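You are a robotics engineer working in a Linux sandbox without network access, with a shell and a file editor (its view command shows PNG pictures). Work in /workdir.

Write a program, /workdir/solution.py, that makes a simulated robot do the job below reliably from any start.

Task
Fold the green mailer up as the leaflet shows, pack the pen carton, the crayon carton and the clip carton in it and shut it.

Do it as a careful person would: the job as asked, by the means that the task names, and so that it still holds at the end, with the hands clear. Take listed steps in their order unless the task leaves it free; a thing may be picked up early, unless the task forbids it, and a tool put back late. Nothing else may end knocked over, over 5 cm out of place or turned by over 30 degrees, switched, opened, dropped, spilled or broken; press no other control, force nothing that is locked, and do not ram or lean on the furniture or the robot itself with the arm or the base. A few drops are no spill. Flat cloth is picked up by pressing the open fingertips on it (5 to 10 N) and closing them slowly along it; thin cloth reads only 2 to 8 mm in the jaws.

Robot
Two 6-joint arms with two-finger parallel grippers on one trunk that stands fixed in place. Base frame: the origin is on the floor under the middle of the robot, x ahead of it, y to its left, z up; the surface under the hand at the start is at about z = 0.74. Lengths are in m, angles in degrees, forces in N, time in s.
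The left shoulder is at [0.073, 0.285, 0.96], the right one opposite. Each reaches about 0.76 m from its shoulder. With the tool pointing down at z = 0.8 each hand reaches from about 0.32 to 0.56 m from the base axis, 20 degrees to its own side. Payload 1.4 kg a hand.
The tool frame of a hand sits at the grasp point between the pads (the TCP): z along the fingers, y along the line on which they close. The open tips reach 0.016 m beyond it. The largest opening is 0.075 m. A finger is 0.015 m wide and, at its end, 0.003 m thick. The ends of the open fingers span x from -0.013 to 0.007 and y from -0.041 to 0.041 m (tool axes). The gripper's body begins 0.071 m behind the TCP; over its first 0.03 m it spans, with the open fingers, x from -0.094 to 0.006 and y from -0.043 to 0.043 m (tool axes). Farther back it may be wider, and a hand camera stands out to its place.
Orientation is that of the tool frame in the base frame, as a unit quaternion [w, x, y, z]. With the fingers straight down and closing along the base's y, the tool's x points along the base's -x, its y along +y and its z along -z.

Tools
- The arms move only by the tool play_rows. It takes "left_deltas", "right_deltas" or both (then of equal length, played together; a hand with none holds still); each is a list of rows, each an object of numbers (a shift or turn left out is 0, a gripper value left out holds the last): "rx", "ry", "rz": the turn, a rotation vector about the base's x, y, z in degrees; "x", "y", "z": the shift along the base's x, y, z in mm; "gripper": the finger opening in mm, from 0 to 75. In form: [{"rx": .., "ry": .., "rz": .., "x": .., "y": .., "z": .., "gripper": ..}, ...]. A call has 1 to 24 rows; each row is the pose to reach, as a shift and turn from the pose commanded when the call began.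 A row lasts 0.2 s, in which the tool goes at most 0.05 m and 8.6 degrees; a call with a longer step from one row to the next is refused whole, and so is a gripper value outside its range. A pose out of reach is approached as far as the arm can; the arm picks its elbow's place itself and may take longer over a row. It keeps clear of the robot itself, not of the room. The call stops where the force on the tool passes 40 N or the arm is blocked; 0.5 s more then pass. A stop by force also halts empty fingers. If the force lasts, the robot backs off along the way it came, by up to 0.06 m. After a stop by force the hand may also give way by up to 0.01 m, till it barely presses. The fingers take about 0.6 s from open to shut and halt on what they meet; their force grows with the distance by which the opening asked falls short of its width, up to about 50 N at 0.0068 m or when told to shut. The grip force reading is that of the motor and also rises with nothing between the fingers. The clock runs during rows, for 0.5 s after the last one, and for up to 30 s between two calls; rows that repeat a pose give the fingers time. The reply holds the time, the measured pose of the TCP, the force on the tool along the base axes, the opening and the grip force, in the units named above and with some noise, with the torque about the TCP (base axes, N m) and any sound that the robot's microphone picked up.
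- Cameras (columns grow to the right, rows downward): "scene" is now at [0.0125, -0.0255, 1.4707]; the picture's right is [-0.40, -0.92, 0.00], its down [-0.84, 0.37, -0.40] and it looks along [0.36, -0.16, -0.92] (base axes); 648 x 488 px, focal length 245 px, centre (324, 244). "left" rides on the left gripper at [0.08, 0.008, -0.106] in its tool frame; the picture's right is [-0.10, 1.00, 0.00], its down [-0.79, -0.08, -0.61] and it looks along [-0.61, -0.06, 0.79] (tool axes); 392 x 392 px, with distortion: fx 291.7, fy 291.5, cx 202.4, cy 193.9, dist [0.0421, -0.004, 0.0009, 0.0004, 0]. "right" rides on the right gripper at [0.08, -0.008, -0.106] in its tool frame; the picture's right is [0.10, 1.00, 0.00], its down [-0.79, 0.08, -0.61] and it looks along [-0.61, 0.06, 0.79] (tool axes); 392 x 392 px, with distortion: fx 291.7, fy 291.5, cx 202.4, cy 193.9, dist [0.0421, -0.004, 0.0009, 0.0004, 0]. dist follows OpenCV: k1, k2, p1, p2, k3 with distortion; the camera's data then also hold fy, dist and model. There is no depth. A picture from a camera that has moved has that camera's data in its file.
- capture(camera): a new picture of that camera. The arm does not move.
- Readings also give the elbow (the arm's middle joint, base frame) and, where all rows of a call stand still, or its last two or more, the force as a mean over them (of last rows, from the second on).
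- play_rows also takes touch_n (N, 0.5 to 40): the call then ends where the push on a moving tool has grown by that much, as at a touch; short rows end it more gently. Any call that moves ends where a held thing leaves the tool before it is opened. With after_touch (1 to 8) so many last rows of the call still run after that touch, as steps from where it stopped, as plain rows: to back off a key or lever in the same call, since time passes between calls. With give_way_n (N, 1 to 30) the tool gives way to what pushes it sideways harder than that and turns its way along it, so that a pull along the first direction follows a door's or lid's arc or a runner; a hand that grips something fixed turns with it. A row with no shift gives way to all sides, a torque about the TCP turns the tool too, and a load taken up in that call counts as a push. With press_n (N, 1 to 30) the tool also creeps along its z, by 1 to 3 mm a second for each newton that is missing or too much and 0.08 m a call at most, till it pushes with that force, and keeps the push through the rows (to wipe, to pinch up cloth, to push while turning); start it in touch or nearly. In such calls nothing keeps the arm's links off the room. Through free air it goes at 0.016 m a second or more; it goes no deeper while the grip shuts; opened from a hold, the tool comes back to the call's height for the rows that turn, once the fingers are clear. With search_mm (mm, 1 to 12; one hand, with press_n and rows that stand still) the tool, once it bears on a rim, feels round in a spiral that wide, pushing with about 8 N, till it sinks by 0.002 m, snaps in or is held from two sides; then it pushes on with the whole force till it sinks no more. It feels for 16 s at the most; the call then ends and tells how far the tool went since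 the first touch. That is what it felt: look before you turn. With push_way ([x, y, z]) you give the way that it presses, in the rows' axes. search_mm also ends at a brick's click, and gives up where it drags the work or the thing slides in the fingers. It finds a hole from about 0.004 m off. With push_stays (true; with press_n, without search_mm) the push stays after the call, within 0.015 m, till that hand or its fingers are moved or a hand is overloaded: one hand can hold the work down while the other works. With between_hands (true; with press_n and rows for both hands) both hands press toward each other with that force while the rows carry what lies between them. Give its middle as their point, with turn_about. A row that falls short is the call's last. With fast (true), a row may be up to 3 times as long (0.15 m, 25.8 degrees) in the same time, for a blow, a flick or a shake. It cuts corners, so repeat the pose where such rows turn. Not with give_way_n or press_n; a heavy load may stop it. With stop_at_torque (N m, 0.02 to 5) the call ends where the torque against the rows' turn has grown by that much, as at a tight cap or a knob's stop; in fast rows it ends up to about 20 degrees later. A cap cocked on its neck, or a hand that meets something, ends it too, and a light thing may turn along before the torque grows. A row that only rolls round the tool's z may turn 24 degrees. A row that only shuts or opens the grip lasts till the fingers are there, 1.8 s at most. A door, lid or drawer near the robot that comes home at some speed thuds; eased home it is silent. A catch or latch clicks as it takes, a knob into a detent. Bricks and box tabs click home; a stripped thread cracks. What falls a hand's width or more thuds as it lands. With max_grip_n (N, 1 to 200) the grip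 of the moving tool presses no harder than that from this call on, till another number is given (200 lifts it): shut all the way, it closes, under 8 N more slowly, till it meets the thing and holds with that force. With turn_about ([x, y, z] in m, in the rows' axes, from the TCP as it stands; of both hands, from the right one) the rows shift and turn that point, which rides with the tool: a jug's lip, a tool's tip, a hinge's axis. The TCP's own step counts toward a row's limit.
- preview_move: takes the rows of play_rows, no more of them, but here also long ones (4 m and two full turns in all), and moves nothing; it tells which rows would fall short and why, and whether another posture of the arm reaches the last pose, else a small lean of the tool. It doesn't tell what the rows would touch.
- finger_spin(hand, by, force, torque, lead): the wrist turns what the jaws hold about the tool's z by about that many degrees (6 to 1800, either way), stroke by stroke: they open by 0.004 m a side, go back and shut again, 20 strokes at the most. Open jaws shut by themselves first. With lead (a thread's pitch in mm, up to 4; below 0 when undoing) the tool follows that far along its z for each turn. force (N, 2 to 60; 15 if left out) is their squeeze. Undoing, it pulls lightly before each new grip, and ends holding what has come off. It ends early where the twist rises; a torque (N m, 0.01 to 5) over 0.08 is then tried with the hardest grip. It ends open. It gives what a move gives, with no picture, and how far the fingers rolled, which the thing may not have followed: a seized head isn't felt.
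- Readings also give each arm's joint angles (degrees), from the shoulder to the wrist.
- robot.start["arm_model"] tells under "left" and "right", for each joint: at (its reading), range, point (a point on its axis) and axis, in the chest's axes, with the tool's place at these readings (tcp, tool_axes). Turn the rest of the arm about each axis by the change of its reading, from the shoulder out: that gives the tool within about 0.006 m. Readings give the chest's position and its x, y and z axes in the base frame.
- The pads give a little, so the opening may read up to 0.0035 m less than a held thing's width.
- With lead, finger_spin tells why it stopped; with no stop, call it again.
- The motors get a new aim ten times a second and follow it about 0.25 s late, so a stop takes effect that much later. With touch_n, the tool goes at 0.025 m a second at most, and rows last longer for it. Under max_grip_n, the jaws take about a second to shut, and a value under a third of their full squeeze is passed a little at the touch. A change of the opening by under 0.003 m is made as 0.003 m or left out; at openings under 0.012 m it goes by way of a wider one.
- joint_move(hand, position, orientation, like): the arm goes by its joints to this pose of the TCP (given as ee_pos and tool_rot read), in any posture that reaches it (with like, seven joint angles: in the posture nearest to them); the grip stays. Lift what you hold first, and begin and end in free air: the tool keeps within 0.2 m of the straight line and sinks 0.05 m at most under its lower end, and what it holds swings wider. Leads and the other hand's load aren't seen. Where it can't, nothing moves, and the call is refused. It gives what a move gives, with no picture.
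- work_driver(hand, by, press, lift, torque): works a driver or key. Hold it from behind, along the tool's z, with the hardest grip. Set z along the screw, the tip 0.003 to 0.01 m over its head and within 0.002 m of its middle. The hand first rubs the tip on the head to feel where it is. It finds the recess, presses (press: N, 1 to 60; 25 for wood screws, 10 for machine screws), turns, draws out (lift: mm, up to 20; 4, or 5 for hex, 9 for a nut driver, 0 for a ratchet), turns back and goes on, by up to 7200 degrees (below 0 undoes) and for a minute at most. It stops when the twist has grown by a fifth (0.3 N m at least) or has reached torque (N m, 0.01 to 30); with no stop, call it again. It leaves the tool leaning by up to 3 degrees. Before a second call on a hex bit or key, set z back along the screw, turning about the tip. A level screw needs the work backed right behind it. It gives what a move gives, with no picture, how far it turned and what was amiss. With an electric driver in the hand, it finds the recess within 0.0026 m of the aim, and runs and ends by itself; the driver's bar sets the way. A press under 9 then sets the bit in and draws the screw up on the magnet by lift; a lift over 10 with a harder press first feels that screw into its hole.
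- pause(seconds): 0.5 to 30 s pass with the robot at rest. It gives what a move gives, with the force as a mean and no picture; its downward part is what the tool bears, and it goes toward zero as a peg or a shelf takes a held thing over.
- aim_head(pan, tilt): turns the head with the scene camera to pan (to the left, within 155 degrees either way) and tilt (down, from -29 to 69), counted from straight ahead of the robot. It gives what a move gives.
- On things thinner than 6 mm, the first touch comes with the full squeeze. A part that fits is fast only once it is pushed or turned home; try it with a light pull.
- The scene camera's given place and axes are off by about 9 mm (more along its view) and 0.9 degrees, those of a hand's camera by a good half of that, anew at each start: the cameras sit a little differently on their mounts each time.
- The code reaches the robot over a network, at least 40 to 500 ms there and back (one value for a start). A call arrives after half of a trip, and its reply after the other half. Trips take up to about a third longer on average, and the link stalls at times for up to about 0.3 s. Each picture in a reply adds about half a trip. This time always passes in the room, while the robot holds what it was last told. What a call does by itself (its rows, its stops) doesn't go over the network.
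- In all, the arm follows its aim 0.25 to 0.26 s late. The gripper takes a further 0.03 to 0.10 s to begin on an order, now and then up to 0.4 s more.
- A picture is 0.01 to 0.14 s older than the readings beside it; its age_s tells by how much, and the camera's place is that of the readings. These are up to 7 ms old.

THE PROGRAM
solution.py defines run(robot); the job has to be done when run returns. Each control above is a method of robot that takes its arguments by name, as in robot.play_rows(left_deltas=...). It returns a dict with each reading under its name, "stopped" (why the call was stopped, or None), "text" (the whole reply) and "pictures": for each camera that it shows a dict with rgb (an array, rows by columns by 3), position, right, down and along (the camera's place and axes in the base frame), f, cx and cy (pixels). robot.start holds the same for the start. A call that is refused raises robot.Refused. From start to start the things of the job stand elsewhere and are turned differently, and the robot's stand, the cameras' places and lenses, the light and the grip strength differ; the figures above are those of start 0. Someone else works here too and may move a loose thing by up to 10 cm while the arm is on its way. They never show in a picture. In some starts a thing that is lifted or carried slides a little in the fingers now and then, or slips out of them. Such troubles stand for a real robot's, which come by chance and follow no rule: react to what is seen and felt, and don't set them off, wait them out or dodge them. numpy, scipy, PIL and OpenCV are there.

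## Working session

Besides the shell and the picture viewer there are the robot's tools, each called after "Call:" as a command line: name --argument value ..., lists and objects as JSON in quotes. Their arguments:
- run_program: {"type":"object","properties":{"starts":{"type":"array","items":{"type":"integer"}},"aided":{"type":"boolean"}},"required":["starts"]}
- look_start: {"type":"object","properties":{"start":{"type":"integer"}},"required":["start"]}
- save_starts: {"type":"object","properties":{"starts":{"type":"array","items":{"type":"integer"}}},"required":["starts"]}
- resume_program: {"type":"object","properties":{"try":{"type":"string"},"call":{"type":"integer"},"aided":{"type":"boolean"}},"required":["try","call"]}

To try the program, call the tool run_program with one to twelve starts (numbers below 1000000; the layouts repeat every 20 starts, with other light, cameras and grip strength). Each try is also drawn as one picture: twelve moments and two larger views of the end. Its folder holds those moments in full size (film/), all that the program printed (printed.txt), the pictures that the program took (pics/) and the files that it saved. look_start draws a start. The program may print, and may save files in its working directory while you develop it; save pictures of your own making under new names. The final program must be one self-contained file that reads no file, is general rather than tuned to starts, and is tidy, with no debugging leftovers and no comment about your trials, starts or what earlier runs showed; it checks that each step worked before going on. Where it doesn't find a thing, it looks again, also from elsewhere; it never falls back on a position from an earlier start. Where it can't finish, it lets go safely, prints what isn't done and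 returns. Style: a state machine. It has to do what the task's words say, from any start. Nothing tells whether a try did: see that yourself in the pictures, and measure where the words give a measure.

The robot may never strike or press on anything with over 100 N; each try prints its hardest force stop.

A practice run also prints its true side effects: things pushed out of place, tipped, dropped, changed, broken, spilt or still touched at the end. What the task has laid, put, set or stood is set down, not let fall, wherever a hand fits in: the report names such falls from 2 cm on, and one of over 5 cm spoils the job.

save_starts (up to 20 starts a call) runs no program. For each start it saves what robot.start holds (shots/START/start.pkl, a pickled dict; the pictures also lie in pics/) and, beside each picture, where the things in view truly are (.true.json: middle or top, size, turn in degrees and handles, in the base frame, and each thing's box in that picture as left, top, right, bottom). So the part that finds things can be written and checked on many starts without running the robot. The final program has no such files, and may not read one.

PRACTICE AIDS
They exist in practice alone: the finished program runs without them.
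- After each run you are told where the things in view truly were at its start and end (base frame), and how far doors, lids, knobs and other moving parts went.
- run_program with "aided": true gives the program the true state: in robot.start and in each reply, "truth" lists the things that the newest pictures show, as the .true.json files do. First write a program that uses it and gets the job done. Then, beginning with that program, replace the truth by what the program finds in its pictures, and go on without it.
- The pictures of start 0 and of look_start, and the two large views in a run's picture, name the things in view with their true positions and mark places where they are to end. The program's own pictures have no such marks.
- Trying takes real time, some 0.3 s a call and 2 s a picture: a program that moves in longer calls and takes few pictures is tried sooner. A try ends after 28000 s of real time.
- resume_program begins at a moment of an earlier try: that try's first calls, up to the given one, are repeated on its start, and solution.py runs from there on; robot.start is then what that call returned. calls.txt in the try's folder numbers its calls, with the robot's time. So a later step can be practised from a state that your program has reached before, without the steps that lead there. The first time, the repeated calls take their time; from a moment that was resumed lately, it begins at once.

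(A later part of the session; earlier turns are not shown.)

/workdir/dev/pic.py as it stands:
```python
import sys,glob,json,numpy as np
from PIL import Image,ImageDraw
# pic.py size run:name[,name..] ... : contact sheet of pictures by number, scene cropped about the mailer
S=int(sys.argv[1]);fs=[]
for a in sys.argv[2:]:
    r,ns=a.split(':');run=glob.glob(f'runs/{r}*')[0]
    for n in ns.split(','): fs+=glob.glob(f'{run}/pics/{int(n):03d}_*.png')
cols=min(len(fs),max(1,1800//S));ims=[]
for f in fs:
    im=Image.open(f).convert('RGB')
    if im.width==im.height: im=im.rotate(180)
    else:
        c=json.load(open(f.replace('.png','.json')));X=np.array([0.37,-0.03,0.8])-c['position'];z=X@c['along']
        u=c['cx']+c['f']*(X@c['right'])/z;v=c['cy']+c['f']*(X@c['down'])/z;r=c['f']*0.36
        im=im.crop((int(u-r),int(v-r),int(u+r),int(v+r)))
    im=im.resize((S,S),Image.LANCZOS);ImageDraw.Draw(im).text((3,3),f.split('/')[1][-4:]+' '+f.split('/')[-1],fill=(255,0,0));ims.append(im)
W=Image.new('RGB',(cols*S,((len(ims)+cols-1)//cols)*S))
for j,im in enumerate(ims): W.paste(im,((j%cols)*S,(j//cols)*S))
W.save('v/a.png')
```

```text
Trouble in "front wall": the front wall stands at only 22 degrees
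Trouble in "ears": the left front ear will not come between the fingers
Trouble in "ears": the left front ear will not come between the fingers
Trouble in "ears": the left front ear will not come between the fingers
Trouble in "ears": the left front ear will not come between the fingers
END of patience
END 560 fw=82 lfe=16 rfe=172 @372,-36,1

start 1010: the program ran to its end; ended at 701 s after 497 calls; force stops 1, the hardest at 40 N; side effects: pen mailer front is still touched; picture: runs/096_start1010/film.png
truly, at the start (base frame, m): green mailer middle [0.284, -0.033, 0.741], turned -88.0 degrees; pen carton middle [0.463, 0.249, 0.748], turned -119.0 degrees; green mailer inside top [0.288, -0.033, 0.743], turned -88.0 degrees; crayon carton middle [0.335, 0.29, 0.748], turned -90.0 degrees; clip carton middle [0.304, -0.386, 0.749], turned -87.0 degrees; green mailer front wall middle [0.191, -0.037, 0.741], turned to 0.0 degrees (shut 90.0, open 0.0); green mailer right outer wall middle [0.289, -0.173, 0.741], turned to -0.0 degrees (shut 90.0, open 0.0); green mailer right front ear middle [0.197, -0.162, 0.741], turned to -0.0 degrees (shut 90.0, open 0.0); green mailer left outer wall middle [0.279, 0.106, 0.741], turned to -0.0 degrees (shut 90.0, open 0.0); green mailer back wall middle [0.377, -0.03, 0.741], turned to -0.0 degrees (shut 90.0, open 0.0); green mailer left wall top middle [0.277, 0.146, 0.741], turned to 0.0 degrees (shut 90.0, open 0.0); green mailer right wall top middle [0.291, -0.213, 0.741], turned to 0.0 degrees (shut 90.0, open 0.0); green mailer left front ear middle [0.188, 0.088, 0.741], turned to -0.0 degrees (shut 90.0, open 0.0); green mailer right back ear middle [0.38, -0.155, 0.741], turned to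 0.0 degrees (shut 90.0, open 0.0); green mailer left inner wall middle [0.276, 0.185, 0.741], turned to 0.0 degrees (shut 90.0, open 0.0); green mailer left back ear middle [0.371, 0.095, 0.741], turned to 0.0 degrees (shut 90.0, open 0.0)
truly, at the end (base frame, m): green mailer middle [0.38, -0.022, 0.742], turned -88.0 degrees; pen carton middle [0.478, 0.251, 0.748], turned -110.0 degrees; green mailer inside top [0.384, -0.022, 0.743], turned -88.0 degrees; crayon carton middle [0.335, 0.29, 0.748], turned -90.0 degrees; clip carton middle [0.304, -0.386, 0.749], turned -87.0 degrees; green mailer right front ear middle [0.33, -0.148, 0.777], turned to 17.2 degrees (shut 90.0, open 0.0); green mailer left front ear middle [0.301, 0.097, 0.774], turned to -33.0 degrees (shut 90.0, open 0.0); green mailer front wall middle [0.318, -0.024, 0.777], turned to 82.2 degrees (shut 90.0, open 0.0); green mailer right wall top middle [0.385, -0.202, 0.742], turned to -0.1 degrees (shut 90.0, open 0.0); green mailer right outer wall middle [0.384, -0.162, 0.742], turned to 0.1 degrees (shut 90.0, open 0.0); green mailer right inner wall middle [0.386, -0.241, 0.742], turned to -0.0 degrees (shut 90.0, open 0.0); green mailer left outer wall middle [0.376, 0.118, 0.742], turned to 0.3 degrees (shut 90.0, open 0.0); green mailer right back ear middle [0.459, -0.145, 0.771], turned to -0.0 degrees (shut 90.0, open 0.0); green mailer left wall top middle [0.374, 0.158, 0.742], turned to -0.1 degrees (shut 90.0, open 0.0); green mailer left back ear middle [0.452, 0.105, 0.771], turned to -1.0 degrees (shut 90.0, open 0.0); green mailer back wall middle [0.456, -0.02, 0.772], turned to 56.7 degrees (shut 90.0, open 0.0)
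truly, parts that move: green mailer front wall turns from 90 (shut) to 0 (open) degrees: 0 at the start, 0 to 158.1 on the way, 82.2 at the end; green mailer right outer wall turns from 90 (shut) to 0 (open) degrees: -0 at the start, -0 to 1.9 on the way, 0.1 at the end; green mailer right front ear turns from 90 (shut) to 0 (open) degrees: -0 at the start, -67.2 to 28.8 on the way, 17.2 at the end; green mailer left outer wall turns from 90 (shut) to 0 (open) degrees: -0 at the start, -0 to 1.4 on the way, 0.3 at the end; green mailer back wall turns from 90 (shut) to 0 (open) degrees: -0 at the start, -0.2 to 135.2 on the way, 56.7 at the end; green mailer left wall top turns from 90 (shut) to 0 (open) degrees: 0 at the start, -0.1 to 0 on the way, -0.1 at the end; green mailer right wall top turns from 90 (shut) to 0 (open) degrees: 0 at the start, -0.1 to 0.5 on the way, -0.1 at the end; green mailer left front ear turns from 90 (shut) to 0 (open) degrees: -0 at the start, -67.2 to 0.2 on the way, -33 at the end
Trouble in "crease walls": a move was broken off: stopped in row 12 (left hand): the force on the tool passed its limit at 40 N (the readings are from after the stop); th
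Trouble in "ears": the right front ear will not come between the fingers
Trouble in "ears": the right front ear will not come between the fingers
Trouble in "ears": the right front ear will not come between the fingers
Trouble in "ears": the right front ear will not come between the fingers
END of patience
END 497 bw=57 fw=82 lfe=-33 rfe=17 @380,-22,2

start 1011: the program ran to its end; ended at 719 s after 493 calls; force stops 1, the hardest at 40 N; side effects: pen mailer front is still touched; pen mailer right front ear is still touched; picture: runs/096_start1011/film.png
truly, at the start (base frame, m): green mailer middle [0.285, -0.03, 0.741], turned -92.0 degrees; pen carton middle [0.497, 0.201, 0.748], turned -116.0 degrees; green mailer inside top [0.289, -0.031, 0.743], turned -92.0 degrees; crayon carton middle [0.335, 0.29, 0.748], turned -90.0 degrees; clip carton middle [0.306, -0.395, 0.749], turned -78.0 degrees; green mailer right outer wall middle [0.279, -0.17, 0.741], turned to -0.0 degrees (shut 90.0, open 0.0); green mailer left inner wall middle [0.295, 0.188, 0.741], turned to 0.0 degrees (shut 90.0, open 0.0); green mailer left wall top middle [0.293, 0.149, 0.741], turned to 0.0 degrees (shut 90.0, open 0.0); green mailer right back ear middle [0.371, -0.159, 0.741], turned to 0.0 degrees (shut 90.0, open 0.0); green mailer right wall top middle [0.277, -0.21, 0.741], turned to 0.0 degrees (shut 90.0, open 0.0); green mailer left back ear middle [0.382, 0.091, 0.741], turned to 0.0 degrees (shut 90.0, open 0.0); green mailer left outer wall middle [0.291, 0.109, 0.741], turned to -0.0 degrees (shut 90.0, open 0.0); green mailer right front ear middle [0.188, -0.152, 0.741], turned to -0.0 degrees (shut 90.0, open 0.0); green mailer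 right inner wall middle [0.276, -0.249, 0.741], turned to 0.0 degrees (shut 90.0, open 0.0); green mailer back wall middle [0.378, -0.034, 0.741], turned to -0.0 degrees (shut 90.0, open 0.0); green mailer left lid wing middle [0.474, 0.081, 0.741], turned to 0.0 degrees (shut 90.0, open 0.0)
truly, at the end (base frame, m): green mailer middle [0.366, -0.029, 0.741], turned -88.0 degrees; pen carton middle [0.497, 0.201, 0.748], turned -116.0 degrees; green mailer inside top [0.37, -0.029, 0.743], turned -88.0 degrees; crayon carton middle [0.335, 0.29, 0.748], turned -90.0 degrees; clip carton middle [0.306, -0.395, 0.749], turned -78.0 degrees; green mailer right front ear middle [0.31, -0.106, 0.777], turned to 172.0 degrees (shut 90.0, open 0.0); green mailer left front ear middle [0.308, 0.094, 0.777], turned to 14.4 degrees (shut 90.0, open 0.0); green mailer left wall top middle [0.361, 0.15, 0.742], turned to -0.1 degrees (shut 90.0, open 0.0); green mailer left outer wall middle [0.362, 0.111, 0.742], turned to 0.1 degrees (shut 90.0, open 0.0); green mailer front wall middle [0.305, -0.031, 0.777], turned to 82.7 degrees (shut 90.0, open 0.0); green mailer left inner wall middle [0.36, 0.19, 0.742], turned to -0.1 degrees (shut 90.0, open 0.0); green mailer right outer wall middle [0.37, -0.169, 0.742], turned to 0.1 degrees (shut 90.0, open 0.0); green mailer right wall top middle [0.371, -0.209, 0.742], turned to -0.0 degrees (shut 90.0, open 0.0); green mailer left back ear middle [0.438, 0.098, 0.771], turned to -0.9 degrees (shut 90.0, open 0.0); green mailer right back ear middle [0.445, -0.152, 0.771], turned to 0.9 degrees (shut 90.0, open 0.0); green mailer right inner wall middle [0.372, -0.248, 0.742], turned to -0.0 degrees (shut 90.0, open 0.0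)
truly, parts that move: green mailer right outer wall turns from 90 (shut) to 0 (open) degrees: -0 at the start, -0 to 1.3 on the way, 0.1 at the end; green mailer left inner wall turns from 90 (shut) to 0 (open) degrees: 0 at the start, -0.1 to 0 on the way, -0.1 at the end; green mailer left wall top turns from 90 (shut) to 0 (open) degrees: 0 at the start, -0.1 to 0 on the way, -0.1 at the end; green mailer right back ear turns from 90 (shut) to 0 (open) degrees: 0 at the start, -2.6 to 1.4 on the way, 0.9 at the end; green mailer right wall top turns from 90 (shut) to 0 (open) degrees: 0 at the start, 0 to 0 on the way, -0 at the end; green mailer left back ear turns from 90 (shut) to 0 (open) degrees: 0 at the start, -1.2 to 0.1 on the way, -0.9 at the end; green mailer left outer wall turns from 90 (shut) to 0 (open) degrees: -0 at the start, -0 to 1.3 on the way, 0.1 at the end; green mailer right front ear turns from 90 (shut) to 0 (open) degrees: -0 at the start, -63.6 to 172 on the way, 172 at the end
Trouble in "crease walls": the blank will not slide
Trouble in "crease walls": a move was broken off: stopped in row 12 (left hand): the force on the tool passed its limit at 40 N (the readings are from after the stop); th
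Trouble in "ears": the left front ear will not come between the fingers
Trouble in "ears": the left front ear will not come between the fingers
Trouble in "ears": the left front ear will not come between the fingers
END of patience
END 493 fw=83 lfe=14 rfe=172 @366,-29,2
```

```bash
cd /workdir; grep -A22 -m1 '## ears' runs/096_start1004/log.txt | cut -c1-170; grep -A8 -m1 '## ears' runs/096_start1007/log.txt | cut -c1-170
```

```text
## ears 170
  L approach fw=87 lid=-9~-13 @390,51,9 d3,-4,-1 0.92
    gripped fw=83 @365,69,1 | l [-69  66  44] F [ 0  0 -7] g2
  L grip_front bw=58~63 @369,64,-0 d4,-5,-1 0.90
    in rfe=93 @365,69,1 | r [-21 -99  58] F [ 0  3 -3] g64
    round rfe=152 @365,69,1 | r [-46 -70  52] F [-1  4 -5] g56
    pinched bw=58 rfe=172 @365,67,1 | r [-61 -76  53] F [-1 -2 -6] g6
  L fold_ear bw=58~63 @369,63,0 d4,-4,-1 0.85
  L state_ears bw=58~62 @368,63,1 d4,-4,-1 0.89
    in lfe=21 @361,66,3 | l [-23  98  59] F [ 0 -2 -1] g64
    round  @362,66,3 | l [-55  69  49] F [ 0 -1 -2] g56
    pinched lfe=8 @364,65,2 | l [-63  77  53] F [ 0  1 -8] g3
  L fold_ear lfe=14 @368,61,2 d4,-4,-0 0.91
    in lfe=24 @362,66,4 | l [-23  97  59] F [ 0 -1 -1] g64
    round  @363,66,3 | l [-55  69  50] F [ 0 -1 -2] g56
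    pinched lfe=9 @364,65,3 | l [-62  78  53] F [ 0  1 -8] g3
  L fold_ear lfe=17 @368,61,2 d4,-4,-1 0.89
    in lfe=29 @362,66,4 | l [-21  98  59] F [ 0 -2 -2] g64
    round  @363,66,3 | l [-57  71  49] F [ 0 -3 -4] g56
    pinched lfe=14 @364,65,3 | l [-62  77  55] F [ 0  1 -8] g3
  L fold_ear lfe=22~26 @368,61,2 d4,-4,-1 0.89
Trouble in "ears": the left front ear will not come between the fingers
   at ['state_ears', 'fold_ear']
## ears 177
  L approach fw=91 @393,-49,9 d4,-1,0 0.86
    gripped fw=83 @368,-28,1 | l [-66  66  44] F [ 0  0 -8] g2
  L grip_front  @373,-30,0 d5,-2,-1 0.93
    in rfe=26 @368,-28,1 | r [-21 -97  60] F [ 0  1 -1] g64
    round  @370,-27,1 | r [-54 -69  51] F [ 0  3 -3] g56
    pinched rfe=12 @371,-27,2 | r [-61 -74  54] F [-1 -4 -5] g3
  L fold_ear rfe=18~24 @376,-29,1 d5,-2,0 0.87
    in rfe=26 @370,-28,1 | r [-20 -97  59] F [0 0 0] g64
```

```bash
cd /workdir; for s in 1000 1002 1006 1011; do echo "== $s"; awk '/^## crease walls/{f=1} f{print} /Trouble/{if(f)exit}' runs/096_start$s/log.txt | grep -v '^##' | grep inspect | sed 's/  L inspect//' | tr '\n' '|'; echo; done; for s in 1000 1010 1011 1003; do echo "== $s"; grep -B4 -A3 -m1 'Trouble.*broken' runs/096_start$s/log.txt | cut -c1-130; done; for s in 1001 1009; do echo "== $s"; grep -B8 -A3 -m1 'Trouble.*front wall' runs/096_start$s/log.txt | cut -c1-130; done
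```

```text
== 1000
  @322,-69,6 d-7,4,1 0.97|  @338,-52,3 d-8,5,1 0.96|  @343,-47,3 d-8,5,1 0.97|  @346,-44,2 d-8,5,1 0.97|
== 1002
  @337,58,6 d2,-1,-0 0.98|  @340,59,5 d2,-0,-1 0.98|  @342,58,5 d2,-1,0 0.98|  @343,58,5 d2,-1,-0 0.98|
== 1006
  @335,-55,-10 d-13,-4,-1 0.97|  @344,-46,-7 d-13,-3,-1 0.95|  @347,-44,-6 d-12,-3,-1 0.95|  @348,-42,-5 d-13,-4,-1 0.96|
== 1011
  @338,-34,-2 d3,-3,-0 0.99|  @341,-34,-2 d3,-3,-0 0.98|  @342,-34,-2 d3,-3,-0 0.99|  @343,-34,-2 d3,-3,-0 0.98|
== 1000
    held at [-1.5 -0.7  2.8]
    up bw=104 rlw=12 @355,-49,2 | r [  22 -109  110] F [-1  4 -2] g19
  L lift_back bw=46 lid=1 rlw=18~23 @348,-44,3 d-7,5,1 0.84
  !! 155 {'stopped in row 12 (left hand)': 'the force on the tool passed its limit at 40 N (the readings are from after the stop);
Trouble in "crease walls": a move was broken off: stopped in row 12 (left hand): the force on the tool passed its limit at 40 N (t
   at ['state_crease_walls', 'bend_back', 'move', 'play', 'send']
    bw=43 fw=20 rlw=20 @354,-44,5
## recover 158
== 1010
    held at [0.8 3.9 4.8]
    up bw=103 rlw=14 @356,-32,1 | r [  23 -108  111] F [-2  5 -4] g20
  L lift_back bw=44 rlw=18 @355,-41,0 d-1,-8,-1 0.74
  !! 113 {'stopped in row 12 (left hand)': 'the force on the tool passed its limit at 40 N (the readings are from after the stop);
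Trouble in "crease walls": a move was broken off: stopped in row 12 (left hand): the force on the tool passed its limit at 40 N (t
   at ['state_crease_walls', 'bend_back', 'move', 'play', 'send']
    bw=40 fw=21 rlw=22 @355,-27,3
## recover 116
== 1011
    held at [-2.2  3.4  5. ]
    up bw=104 rlw=13 @346,-35,-2 | r [  23 -108  109] F [-2  4 -3] g20
  L lift_back bw=45 lid=1 rlw=20 @349,-37,-1 d3,-2,1 0.81
  !! 156 {'stopped in row 12 (left hand)': 'the force on the tool passed its limit at 40 N (the readings are from after the stop);
Trouble in "crease walls": a move was broken off: stopped in row 12 (left hand): the force on the tool passed its limit at 40 N (t
   at ['state_crease_walls', 'bend_back', 'move', 'play', 'send']
    bw=43 fw=21 rlw=24 @346,-30,1
## recover 159
== 1003
    engaged  @362,5,3 | r [ 193 -150    4] F [ 1  7 -5] g60
    peeled rlw=44 @362,5,3 | r [ 193 -132   48] F [ 0  7 -3] g60
  L free_wing rlw=17 @365,10,4 d3,5,1 0.80
  !! 55 {'stopped in row 5 (right hand)': 'the force on the tool passed its limit at 40 N (the readings are from after the stop); 
Trouble in "crease walls": a move was broken off: stopped in row 5 (right hand): the force on the tool passed its limit at 40 N (t
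   at ['state_crease_walls', 'scoop', 'move', 'play', 'send']
    rlw=17 @363,5,3
## recover 58
== 1001
  L approach bw=61 @370,-40,1 d-19,-4,-1 0.83
  L inspect  @377,-38,0 d-19,-5,-1 0.86
  L approach lid=-8 @378,-38,0 d-18,-5,-1 0.81
  L hold  @378,-38,0 d-18,-5,-1 0.84
    held at [-2.9  0.2  1.9]
    engaged fw=24 @396,-34,1 | r [-116  -63    9] F [ 2  0 -1] g50
    up fw=64 @404,-38,5 tilt2 | r [-65 -72  56] F [3 0 2] g38
  L flatten_front fw=64~19 @385,-42,4 d-19,-4,-1 0.57 tilt2
Trouble in "front wall": the front wall stands at only 19 degrees
   at ['state_front_wall', 'flatten_front', 'require']
    bw=61 fw=64 lid=-8 @404,-38,5 tilt2
## recover 190
== 1009
  L approach bw=66 lid=-10 rbe=1 @430,-49,2 d6,2,0 0.70
  L inspect  @420,-40,1 d5,2,1 0.81
  L approach bw=63 tf=-1 @421,-40,1 d6,2,1 0.78
  L hold  @421,-40,1 d6,2,1 0.78
    held at [-2.8  1.4  1.5]
    engaged fw=25 @415,-43,0 | r [-118  -63   12] F [ 2  0 -2] g50
    up fw=64 @426,-48,6 tilt2 | r [-64 -73  56] F [2 1 2] g38
  L flatten_front fw=64~22 @432,-45,6 d6,3,-0 0.59 tilt2
Trouble in "front wall": the front wall stands at only 22 degrees
   at ['state_front_wall', 'flatten_front', 'require']
    bw=63 fw=64 lid=-10 @426,-48,6 tilt2
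## recover 166
```

```bash
cd /workdir; for s in runs/096_*; do echo "== ${s: -4} $(grep -E '^    (over|flat) ' $s/log.txt | sed 's/lfe.*|//; s/^ *//' | tr '\n' '|' | cut -c1-150) $(grep 'held at' $s/log.txt | sed 's/ *held at//' | tr -d '\n' | tr -s ' ')"; done; grep -h shares runs/096_*/log.txt | cut -c1-50
```

```text
== 1000 over fw=140  r [-14 -61  37] F [ 8  0 -9] g35|flat fw=153  r [ -8 -62  28] F [-3 -5  4] g35|  [-4. -0.4 -0.6] [ 0.4 -0.1 3.6] [-1.5 -0.7 2.8] [-4.1 1.1 3.2] [-3.4 0.8 1.9]
== 1001 over fw=141  r [-18 -63  37] F [ 10   0 -11] g35|flat fw=152  r [-13 -63  28] F [ 0 -4 -1] g35|  [-2.7 -1. 0.5] [0.1 1.3 3.4] [-1. 1.8 2.9] [-2.9 0.2 1.9] [-4.3 1.1 2.5]
== 1002 over fw=141  r [-13 -65  38] F [  9   1 -11] g35|flat fw=156  r [ -7 -65  27] F [-5 -8 10] g35|  [-3.6 -1.2 2.3] [-0. -1.1 2.5] [-2.7 5.5 4.8] [-3. 0.9 2.9]
== 1003 over fw=141  r [-14 -62  38] F [ 8  0 -9] g35|flat fw=157  r [ -6 -63  26] F [-4 -7  8] g35|  [-2.7 -0.3 1.9] [-3.3 0.1 1.6] [-0.9 1.2 2.8] [-1. 3.2 2.8] [-2.9 1.8 2.3]
== 1004 over fw=141  r [-15 -63  37] F [  9   0 -10] g35|flat fw=156  r [ -8 -64  25] F [-5 -8 10] g35|  [-3.7 0.6 4.5] [0.1 0.5 2.8] [-2.1 5.8 5.7] [-1.8 1. 4.1]
== 1005 over fw=141  r [-12 -62  38] F [  9   0 -11] g36|flat fw=155  r [ -6 -63  27] F [-4 -6  6] g35|  [-3.9 -0. 0.7] [-0.2 0.3 1.8] [0.2 3.3 1.8] [-2.7 0.8 1.3]
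== 1006 over fw=141  r [-13 -63  37] F [ 10   1 -12] g35|flat fw=152  r [ -9 -63  29] F [-3 -6  3] g35|  [-4. -0.1 0.9] [-0.8 1.7 2.7] [1.6 3.3 2.5] [-2.7 1.3 1.9]
== 1007 over fw=143  r [-11 -61  39] F [  8   0 -10] g35|flat fw=159  r [ -4 -62  26] F [-6 -7  9] g35|  [-3.7 -0.8 3.4] [-2. -0.9 4.3] [-2.6 4.2 5.3] [-1. 1. 4.2]
== 1008 over fw=141  r [-11 -62  37] F [ 8  0 -9] g33|flat fw=153  r [ -6 -63  28] F [-3 -5  4] g33|  [-4.4 0.3 -2.6] [0.5 0. 0.9] [ 0.2 -3.1 -0.3] [-3.5 1.4 -1.3]
== 1009 over fw=143  r [ -6 -63  40] F [ 7  0 -8] g35|flat fw=160  r [  3 -64  24] F [-6 -5  7] g34|  [-0.4 -1.7 0.7] [6.1 4.2 1.8] [0.1 3.5 1.8] [-2.8 1.4 1.5] [-1. 1.9 1.9]
== 1010 over fw=143  r [ -8 -65  39] F [  9   1 -12] g33|flat fw=158  r [ -2 -66  26] F [-7 -8 10] g33|  [-2.6 -1.2 4. ] [-0.8 -0.1 3.9] [0.8 3.9 4.8] [-1.1 3. 4.9] [-4.1 1.8 4.7]
== 1011 over fw=143  r [-11 -62  40] F [  8   0 -11] g35|flat fw=157  r [ -4 -63  27] F [-7 -7 12] g35|  [-3. -2.3 3. ] [-2.2 0.2 4. ] [-2.2 3.4 5. ] [-2.4 2.1 5. ] [-3.7 0.5 4.1]
shares [100. 100. 100.  99. 100.  92.  97.] [-0.1 
shares [100. 100. 100.  97.  97.  91.  99.] [ 1.1 
shares [100. 100. 100.  98.  99.  90.  95.] [-0.8 
shares [100. 100.  96.  96. 100.  92.  95.] [-0.2 
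shares [ 99. 100.  99.  97.  99.  99.  98.] [ 0.7 
shares [100. 100.  94.  98. 100.  96.  99.] [-0.4 
shares [100. 100. 100.  99.  99.  80.  96.] [ 1.6 
shares [100. 100.  97.  97.  97.  74.  98.] [ 0.9 
shares [98. 98. 99. 96. 90. 91. 99.] [-1.   0.4  0
shares [100. 100. 100. 100.  97.  98.  98.] [ 1.2 
shares [100. 100. 100.  97.  99.  94.  99.] [ 1.  
shares [ 99. 100. 100.  99. 100.  95.  99.] [-0.3 
```

```bash
cd /workdir; sed -n 50,57p runs/096_start1003/calls.txt | cut -c1-200; ls runs/096_start1010/pics | grep png | awk -F_ '$1>118 && $1<140' | tr '\n' ' '; sed -n 110,115p runs/096_start1010/calls.txt | cut -c1-200; ls runs/096_start1001/pics | grep png | awk -F_ '$1>195 && $1<225' | tr '\n' ' '
```

```text
50 65.3 s capture
51 65.5 s capture
52 68.6 s play_rows
53 70.2 s play_rows
54 71.8 s play_rows
55 73.4 s play_rows
56 73.5 s capture
57 73.7 s capture
123_scene.png 125_scene.png 127_scene.png 128_right.png 131_scene.png 132_left.png 133_right.png 110 160.4 s capture
111 160.6 s capture
112 164.2 s play_rows
113 167.3 s play_rows
114 167.5 s capture
115 167.7 s capture
197_scene.png 202_scene.png 206_right.png 208_scene.png 209_scene.png 210_scene.png 211_left.png 212_right.png 
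```

```bash
cd /workdir; python3 dev/pic.py 450 096_start1010:127,131,132,133 096_start1001:209,211,212
```

```text
(no output)
```

View /workdir/v/a.png

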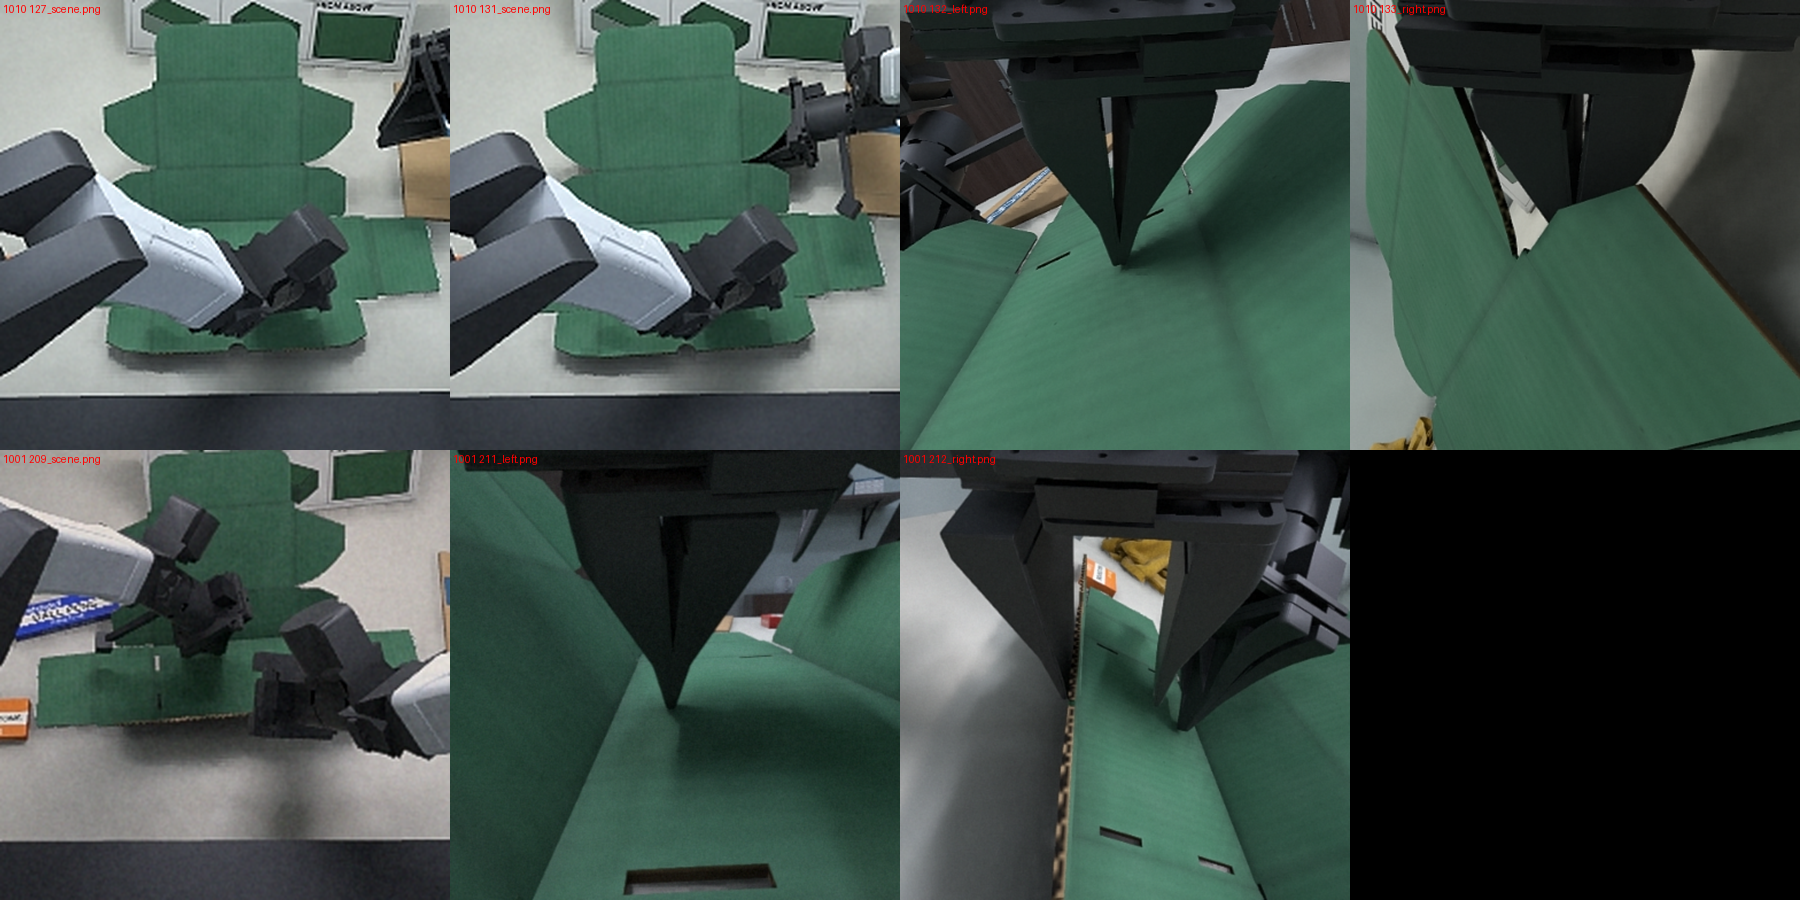

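```bash
cd /workdir; wc -l src/*.py; cat src/a_geo.py src/b_model.py
```

```text
  150 src/a_geo.py
  141 src/b_model.py
  406 src/c_sight.py
  248 src/d_hands.py
  282 src/e_steps.py
  108 src/f_walls.py
  161 src/g_sides.py
  162 src/h_pack.py
  146 src/i_lid.py
  178 src/j_main.py
 1982 total
"""Fold the green mailer, pack the three cartons in it and shut it.

Lengths are in mm and angles in degrees, except joint angles (rad). Work is
planned in the mailer's frame: u from the front wall toward the lid, v to the
left, z up from the table.
"""
import re
from collections import Counter

import cv2
import numpy as np
from scipy.ndimage import map_coordinates
from scipy.optimize import least_squares
from scipy.spatial.transform import Rotation

TABLE_Z = 740.0
HANDS = ('left', 'right')
SIDE = {'left': 1, 'right': -1}
OTHER = {'left': 'right', 'right': 'left'}
AHEAD = {'front': -1, 'back': 1}
UP = np.array([0.0, 0.0, 1.0])


class Trouble(Exception):
    """A step cannot go on as planned."""


class Slipped(Trouble):
    """A move ended in this row because what lay between the fingers gave way."""

    def __init__(self, row):
        super().__init__('what was held has left the fingers')
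        self.row = row


# ------------------------------------------------------------------ geometry

def vec(*values):
    return np.array(values, float)


def unit(v):
    return v / (np.linalg.norm(v, axis=-1, keepdims=True) + 1e-12)


def spin(rotvec):
    """Rotation matrix of a rotation vector in rad."""
    return cv2.Rodrigues(np.array(rotvec, float))[0]


def turn(*rotvec):
    """Rotation matrix of a rotation vector in degrees."""
    return spin(np.radians(rotvec))


def rotvec(R):
    return Rotation.from_matrix(R).as_rotvec()


def aim(yaw=0.0, ahead=0.0, left=0.0):
    """Tool axes with the fingers down, yawed, then tipped toward +u and +v."""
    return turn(left, -ahead, 0) @ turn(0, 0, yaw) @ np.diag([-1.0, 1.0, -1.0])


def twist_about(axes, points):
    """Twists (shift, turn) of unit turns about these axes through these points."""
    return np.hstack([np.cross(points, axes), axes])


def twist_along(axes):
    return np.hstack([axes, np.zeros_like(axes)])


# ------------------------------------------------------------ arm kinematics

JOINT_AT = vec([0, 0, 0], [20, 0, 0], [20, 0, 264], [-40, 0, 509], [-40, 0, 583], [-40, 0, 618.3])
TCP_AT = vec(4, 0, 749.4)
JOINT_ZERO = np.radians([0, 0, 0, 0, 90, 0])
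JOINT_MIN = np.radians([-148, -88, 2, -88, 2, -118])
JOINT_MAX = np.radians([173, 118, 175, 88, 178, 118])
JOINT_STIFFNESS = vec(80, 80, 80, 10, 10, 10) * 1000        # N mm / rad
JOINT_DRAG = np.radians([0.2, 0.62, 0.4, 0.27, 0.36, 0.25])  # lag due to friction
TIP = vec(0, 0, 16)


def shoulder(hand):
    return vec(60, 300 * SIDE[hand], 960)


def forward(hand, q):
    """TCP, tool axes, and a point and the direction of each joint's axis."""
    s = -SIDE[hand]
    local = vec([0, 0, s], [0, 1, 0], [0, 1, 0], [0, 1, 0], [s, 0, 0], [0, 0, s])
    R, t = np.eye(3), shoulder(hand)
    points, axes = [], []
    for at, axis, angle in zip(JOINT_AT, local, q - JOINT_ZERO):
        points.append(R @ at + t)
        axes.append(R @ axis)
        R = R @ spin(axis * angle)
        t = points[-1] - R @ at
    return R @ TCP_AT + t, R, np.array(points), np.array(axes)


def inverse(hand, p, R, q, point=(0, 0, 0), shift=0.0, margin=0.0):
    """Joint angles near q that bring this point of the tool to p with the tool's axes R.

    Where a joint's range ends, the place comes first. Also gives the misses in mm
    and degrees. `shift` is what the true joint angles exceed the read ones by.
    """
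    low, high = JOINT_MIN + margin, JOINT_MAX - margin
    q = np.clip(q, low, high)
    for lever in (200, 25):
        for _ in range(30):
            p_now, R_now, points, axes = forward(hand, q + shift)
            p_now = p_now + R_now @ point
            miss = np.r_[p - p_now, lever * rotvec(R @ R_now.T)]
            J = np.vstack([np.cross(axes, p_now - points).T, lever * axes.T])
            pull = J.T @ miss
            J[:, ((q <= low) & (pull < 0)) | ((q >= high) & (pull > 0))] = 0
            step = np.linalg.solve(J.T @ J + 100 * np.eye(6), J.T @ miss)
            if np.abs(step).max() < 2e-5:
                break
            q = np.clip(q + step * min(1, 0.4 / np.abs(step).max()), low, high)
        if np.linalg.norm(miss) < 0.5:
            break
    return q, np.linalg.norm(miss[:3]), np.degrees(np.linalg.norm(miss[3:]) / lever)


def levers(hand, q, point):
    """How this point of the tool moves with each joint."""
    p, R, points, axes = forward(hand, q)
    return np.cross(axes, p + R @ point - points)


def compliance(hand, q, point):
    """How far this point of the tool gives per newton."""
    J = levers(hand, q, point)
    return J.T @ (J / JOINT_STIFFNESS[:, None])


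def read_pose(reply, hand):
    w, x, y, z = reply[hand + '_tool_rot']
    return 1000 * vec(*reply[hand + '_ee_pos']), Rotation.from_quat([x, y, z, w]).as_matrix()


def read_joints(reply, hand):
    q = np.radians(np.delete(reply[hand + '_joint angles'], 2))
    return inverse(hand, *read_pose(reply, hand), q)[0]


# ---------------------------------------------------------------- the mailer

BOARD = 3.0


def cut_pattern():
    """Panel name -> (parent, point on its hinge, hinge axis, outline when flat)."""
    notch = [(-129.3 + 10 * np.sin(a), 10 * np.cos(a)) for a in np.linspace(0, np.pi, 5)]
    corner = [(285, 87), (295, 84.3), (302.3, 77), (305, 67)]
    panels = {
        'base': (None, None, None, [(-56.5, -103.4), (56.5, -103.4), (56.5, 103.4), (-56.5, 103.4)]),
        'front wall': ('base', (-56.5, 0), (0, 1),
                       [(-56.5, -100), (-56.5, 100), (-129.3, 100)] + notch + [(-129.3, -100)]),
        'back wall': ('base', (56.5, 0), (0, -1), [(56.5, -100), (129.5, -100), (129.5, 100), (56.5, 100)]),
        'lid': ('back wall', (129.5, 0), (0, -1), [(129.5, -92), (239.3, -92), (239.3, 92), (129.5, 92)]),
        'tuck flap': ('lid', (239.3, 0), (0, -1),
                      [(239.3, -87)] + [(u, -v) for u, v in corner] + corner[::-1] + [(239.3, 87)]),
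    }
    ear = [(59.5, 100), (126.7, 100), (126.7, 126.5), (111.3, 150.8), (62.5, 150.8), (59.5, 147)]
    flaps = {
        'front ear': ('front wall', 100, [(-u, v) for u, v in ear]),
        'back ear': ('back wall', 100, ear),
        'outer wall': ('base', 103.4, [(-57.3, 103.4), (57.3, 103.4), (57.3, 176.4), (-57.3, 176.4)]),
        'wall top': ('{} outer wall', 176.4, [(-53, 176.4), (53, 176.4), (53, 183.1), (-53, 183.1)]),
        'inner wall': ('{} wall top', 183.1, [(-53, 183.1), (53, 183.1), (49.7, 252), (-49.7, 252)]),
        'lid wing': ('lid', 92, [(132, 92), (233, 92), (210, 154.5), (178.5, 154.5), (158, 138), (143, 120), (135, 104)]),
    }
    for side, s in SIDE.items():
        for name, (parent, hinge, outline) in flaps.items():
            panels[f'{side} {name}'] = (parent.format(side), (0, s * hinge), (s, 0),
                                        [(u, s * v) for u, v in outline])
    return panels


PANELS = cut_pattern()
NAMES = list(PANELS)
HINGES = NAMES[1:]


def fold_frames(angles):
    """Panel name -> (R, t) from flat coordinates to the mailer's frame."""
    frames = {'base': (np.eye(3), np.zeros(3))}
    for name in HINGES:
        parent, point, axis, _ = PANELS[name]
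        R, c = turn(*vec(*axis, 0) * angles.get(name, 0)), vec(*point, BOARD / 2)
        Rp, tp = frames[parent]
        frames[name] = (Rp @ R, Rp @ (c - R @ c) + tp)
    return frames


def ride(panel, angles, point, axes):
    """Where a pose fixed to a flat panel is at these hinge angles."""
    R, t = fold_frames(angles)[panel]
    return R @ vec(*point) + t, R @ axes


def panel_map():
    """Index of the panel at each half millimetre of the flat blank, or -1."""
    image = np.full((1400, 1400), -1, np.int16)
    for i, name in enumerate(NAMES):
        cv2.fillPoly(image, [np.int32((np.array(PANELS[name][3]) * 2 + 700) * 16)], i, shift=4)
    return image


PANEL_MAP = panel_map()


def panel_at(points):
    cell = np.clip(np.round(points[..., :2] * 2 + 700), 0, 1399).astype(int)
    return PANEL_MAP[cell[..., 1], cell[..., 0]]


def outline_samples():
    """Points along all panel edges: panel index, place, outward direction."""
    rows = []
    for i, name in enumerate(NAMES):
        corners = np.array(PANELS[name][3], float)
        for a, b in zip(corners, np.roll(corners, -1, 0)):
            length = np.linalg.norm(b - a)
            along = (b - a) / length
            out = vec(along[1], -along[0])
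            if panel_at((a + b) / 2 + out) == i:
                out = -out
            for s in np.arange(4, length - 3, 4) if length > 11 else []:
                p = a + along * s
                if not (abs(p[1]) > 250 and 16 < abs(p[0]) < 44):      # the tabs
                    rows.append([i, *p, BOARD / 2, *out, 0])
    rows = np.array(rows)
    return rows[:, 0].astype(int), rows[:, 1:4], rows[:, 4:7]


def carriers():
    """For each panel, which hinges move it."""
    table = np.zeros((len(NAMES), len(HINGES)))
    for i, name in enumerate(NAMES):
        while name != 'base':
            table[i, HINGES.index(name)] = 1
            name = PANELS[name][0]
    return table


EDGE_PANEL, EDGE_POINT, EDGE_OUT = outline_samples()
EDGE_CUT = panel_at(EDGE_POINT + 1.2 * EDGE_OUT) < 0
CARRIERS = carriers()


class Shape:
    """The mailer at one pose (x, y, yaw in rad) and set of hinge angles."""

    def __init__(self, pose, angles):
        self.origin, self.axes = vec(pose[0], pose[1], TABLE_Z), spin(UP * pose[2])
        frames = fold_frames(angles)
        self.R = np.array([self.axes @ frames[n][0] for n in NAMES])
        self.t = np.array([self.axes @ frames[n][1] + self.origin for n in NAMES])

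    def edges(self):
        """Edge points, their outward directions and their panels' normals."""
        R = self.R[EDGE_PANEL]
        return (np.einsum('nij,nj->ni', R, EDGE_POINT) + self.t[EDGE_PANEL],
                np.einsum('nij,nj->ni', R, EDGE_OUT), R[:, :, 2])

    def twists(self):
        """Twists of the three pose values and of the hinges (per degree)."""
        axes = np.array([R @ vec(*PANELS[n][2], 0) for n, R in zip(HINGES, self.R[1:])])
        points = np.array([R @ vec(*PANELS[n][1], BOARD / 2) + t
                           for n, R, t in zip(HINGES, self.R[1:], self.t[1:])])
        pose = np.vstack([twist_along(np.eye(3)[:2]), twist_about(UP[None], self.origin[None])])
        return pose, np.radians(twist_about(axes, points))

    def hit(self, eye, rays):
        """Index of the first panel that each ray meets (or -1), and how far along."""
        first, reach = np.full(len(rays), -1), np.full(len(rays), np.inf)
        for i, (R, t) in enumerate(zip(self.R, self.t)):
            o, d = R.T @ (eye - t), rays @ R
            for face in (0, BOARD):
                k = (face - o[2]) / np.where(np.abs(d[:, 2]) < 1e-9, 1e-9, d[:, 2])
                met = (k > 0) & (k < reach) & (panel_at(o + k[:, None] * d) == i)
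                first[met], reach[met] = i, k[met]
        return first, reach
```

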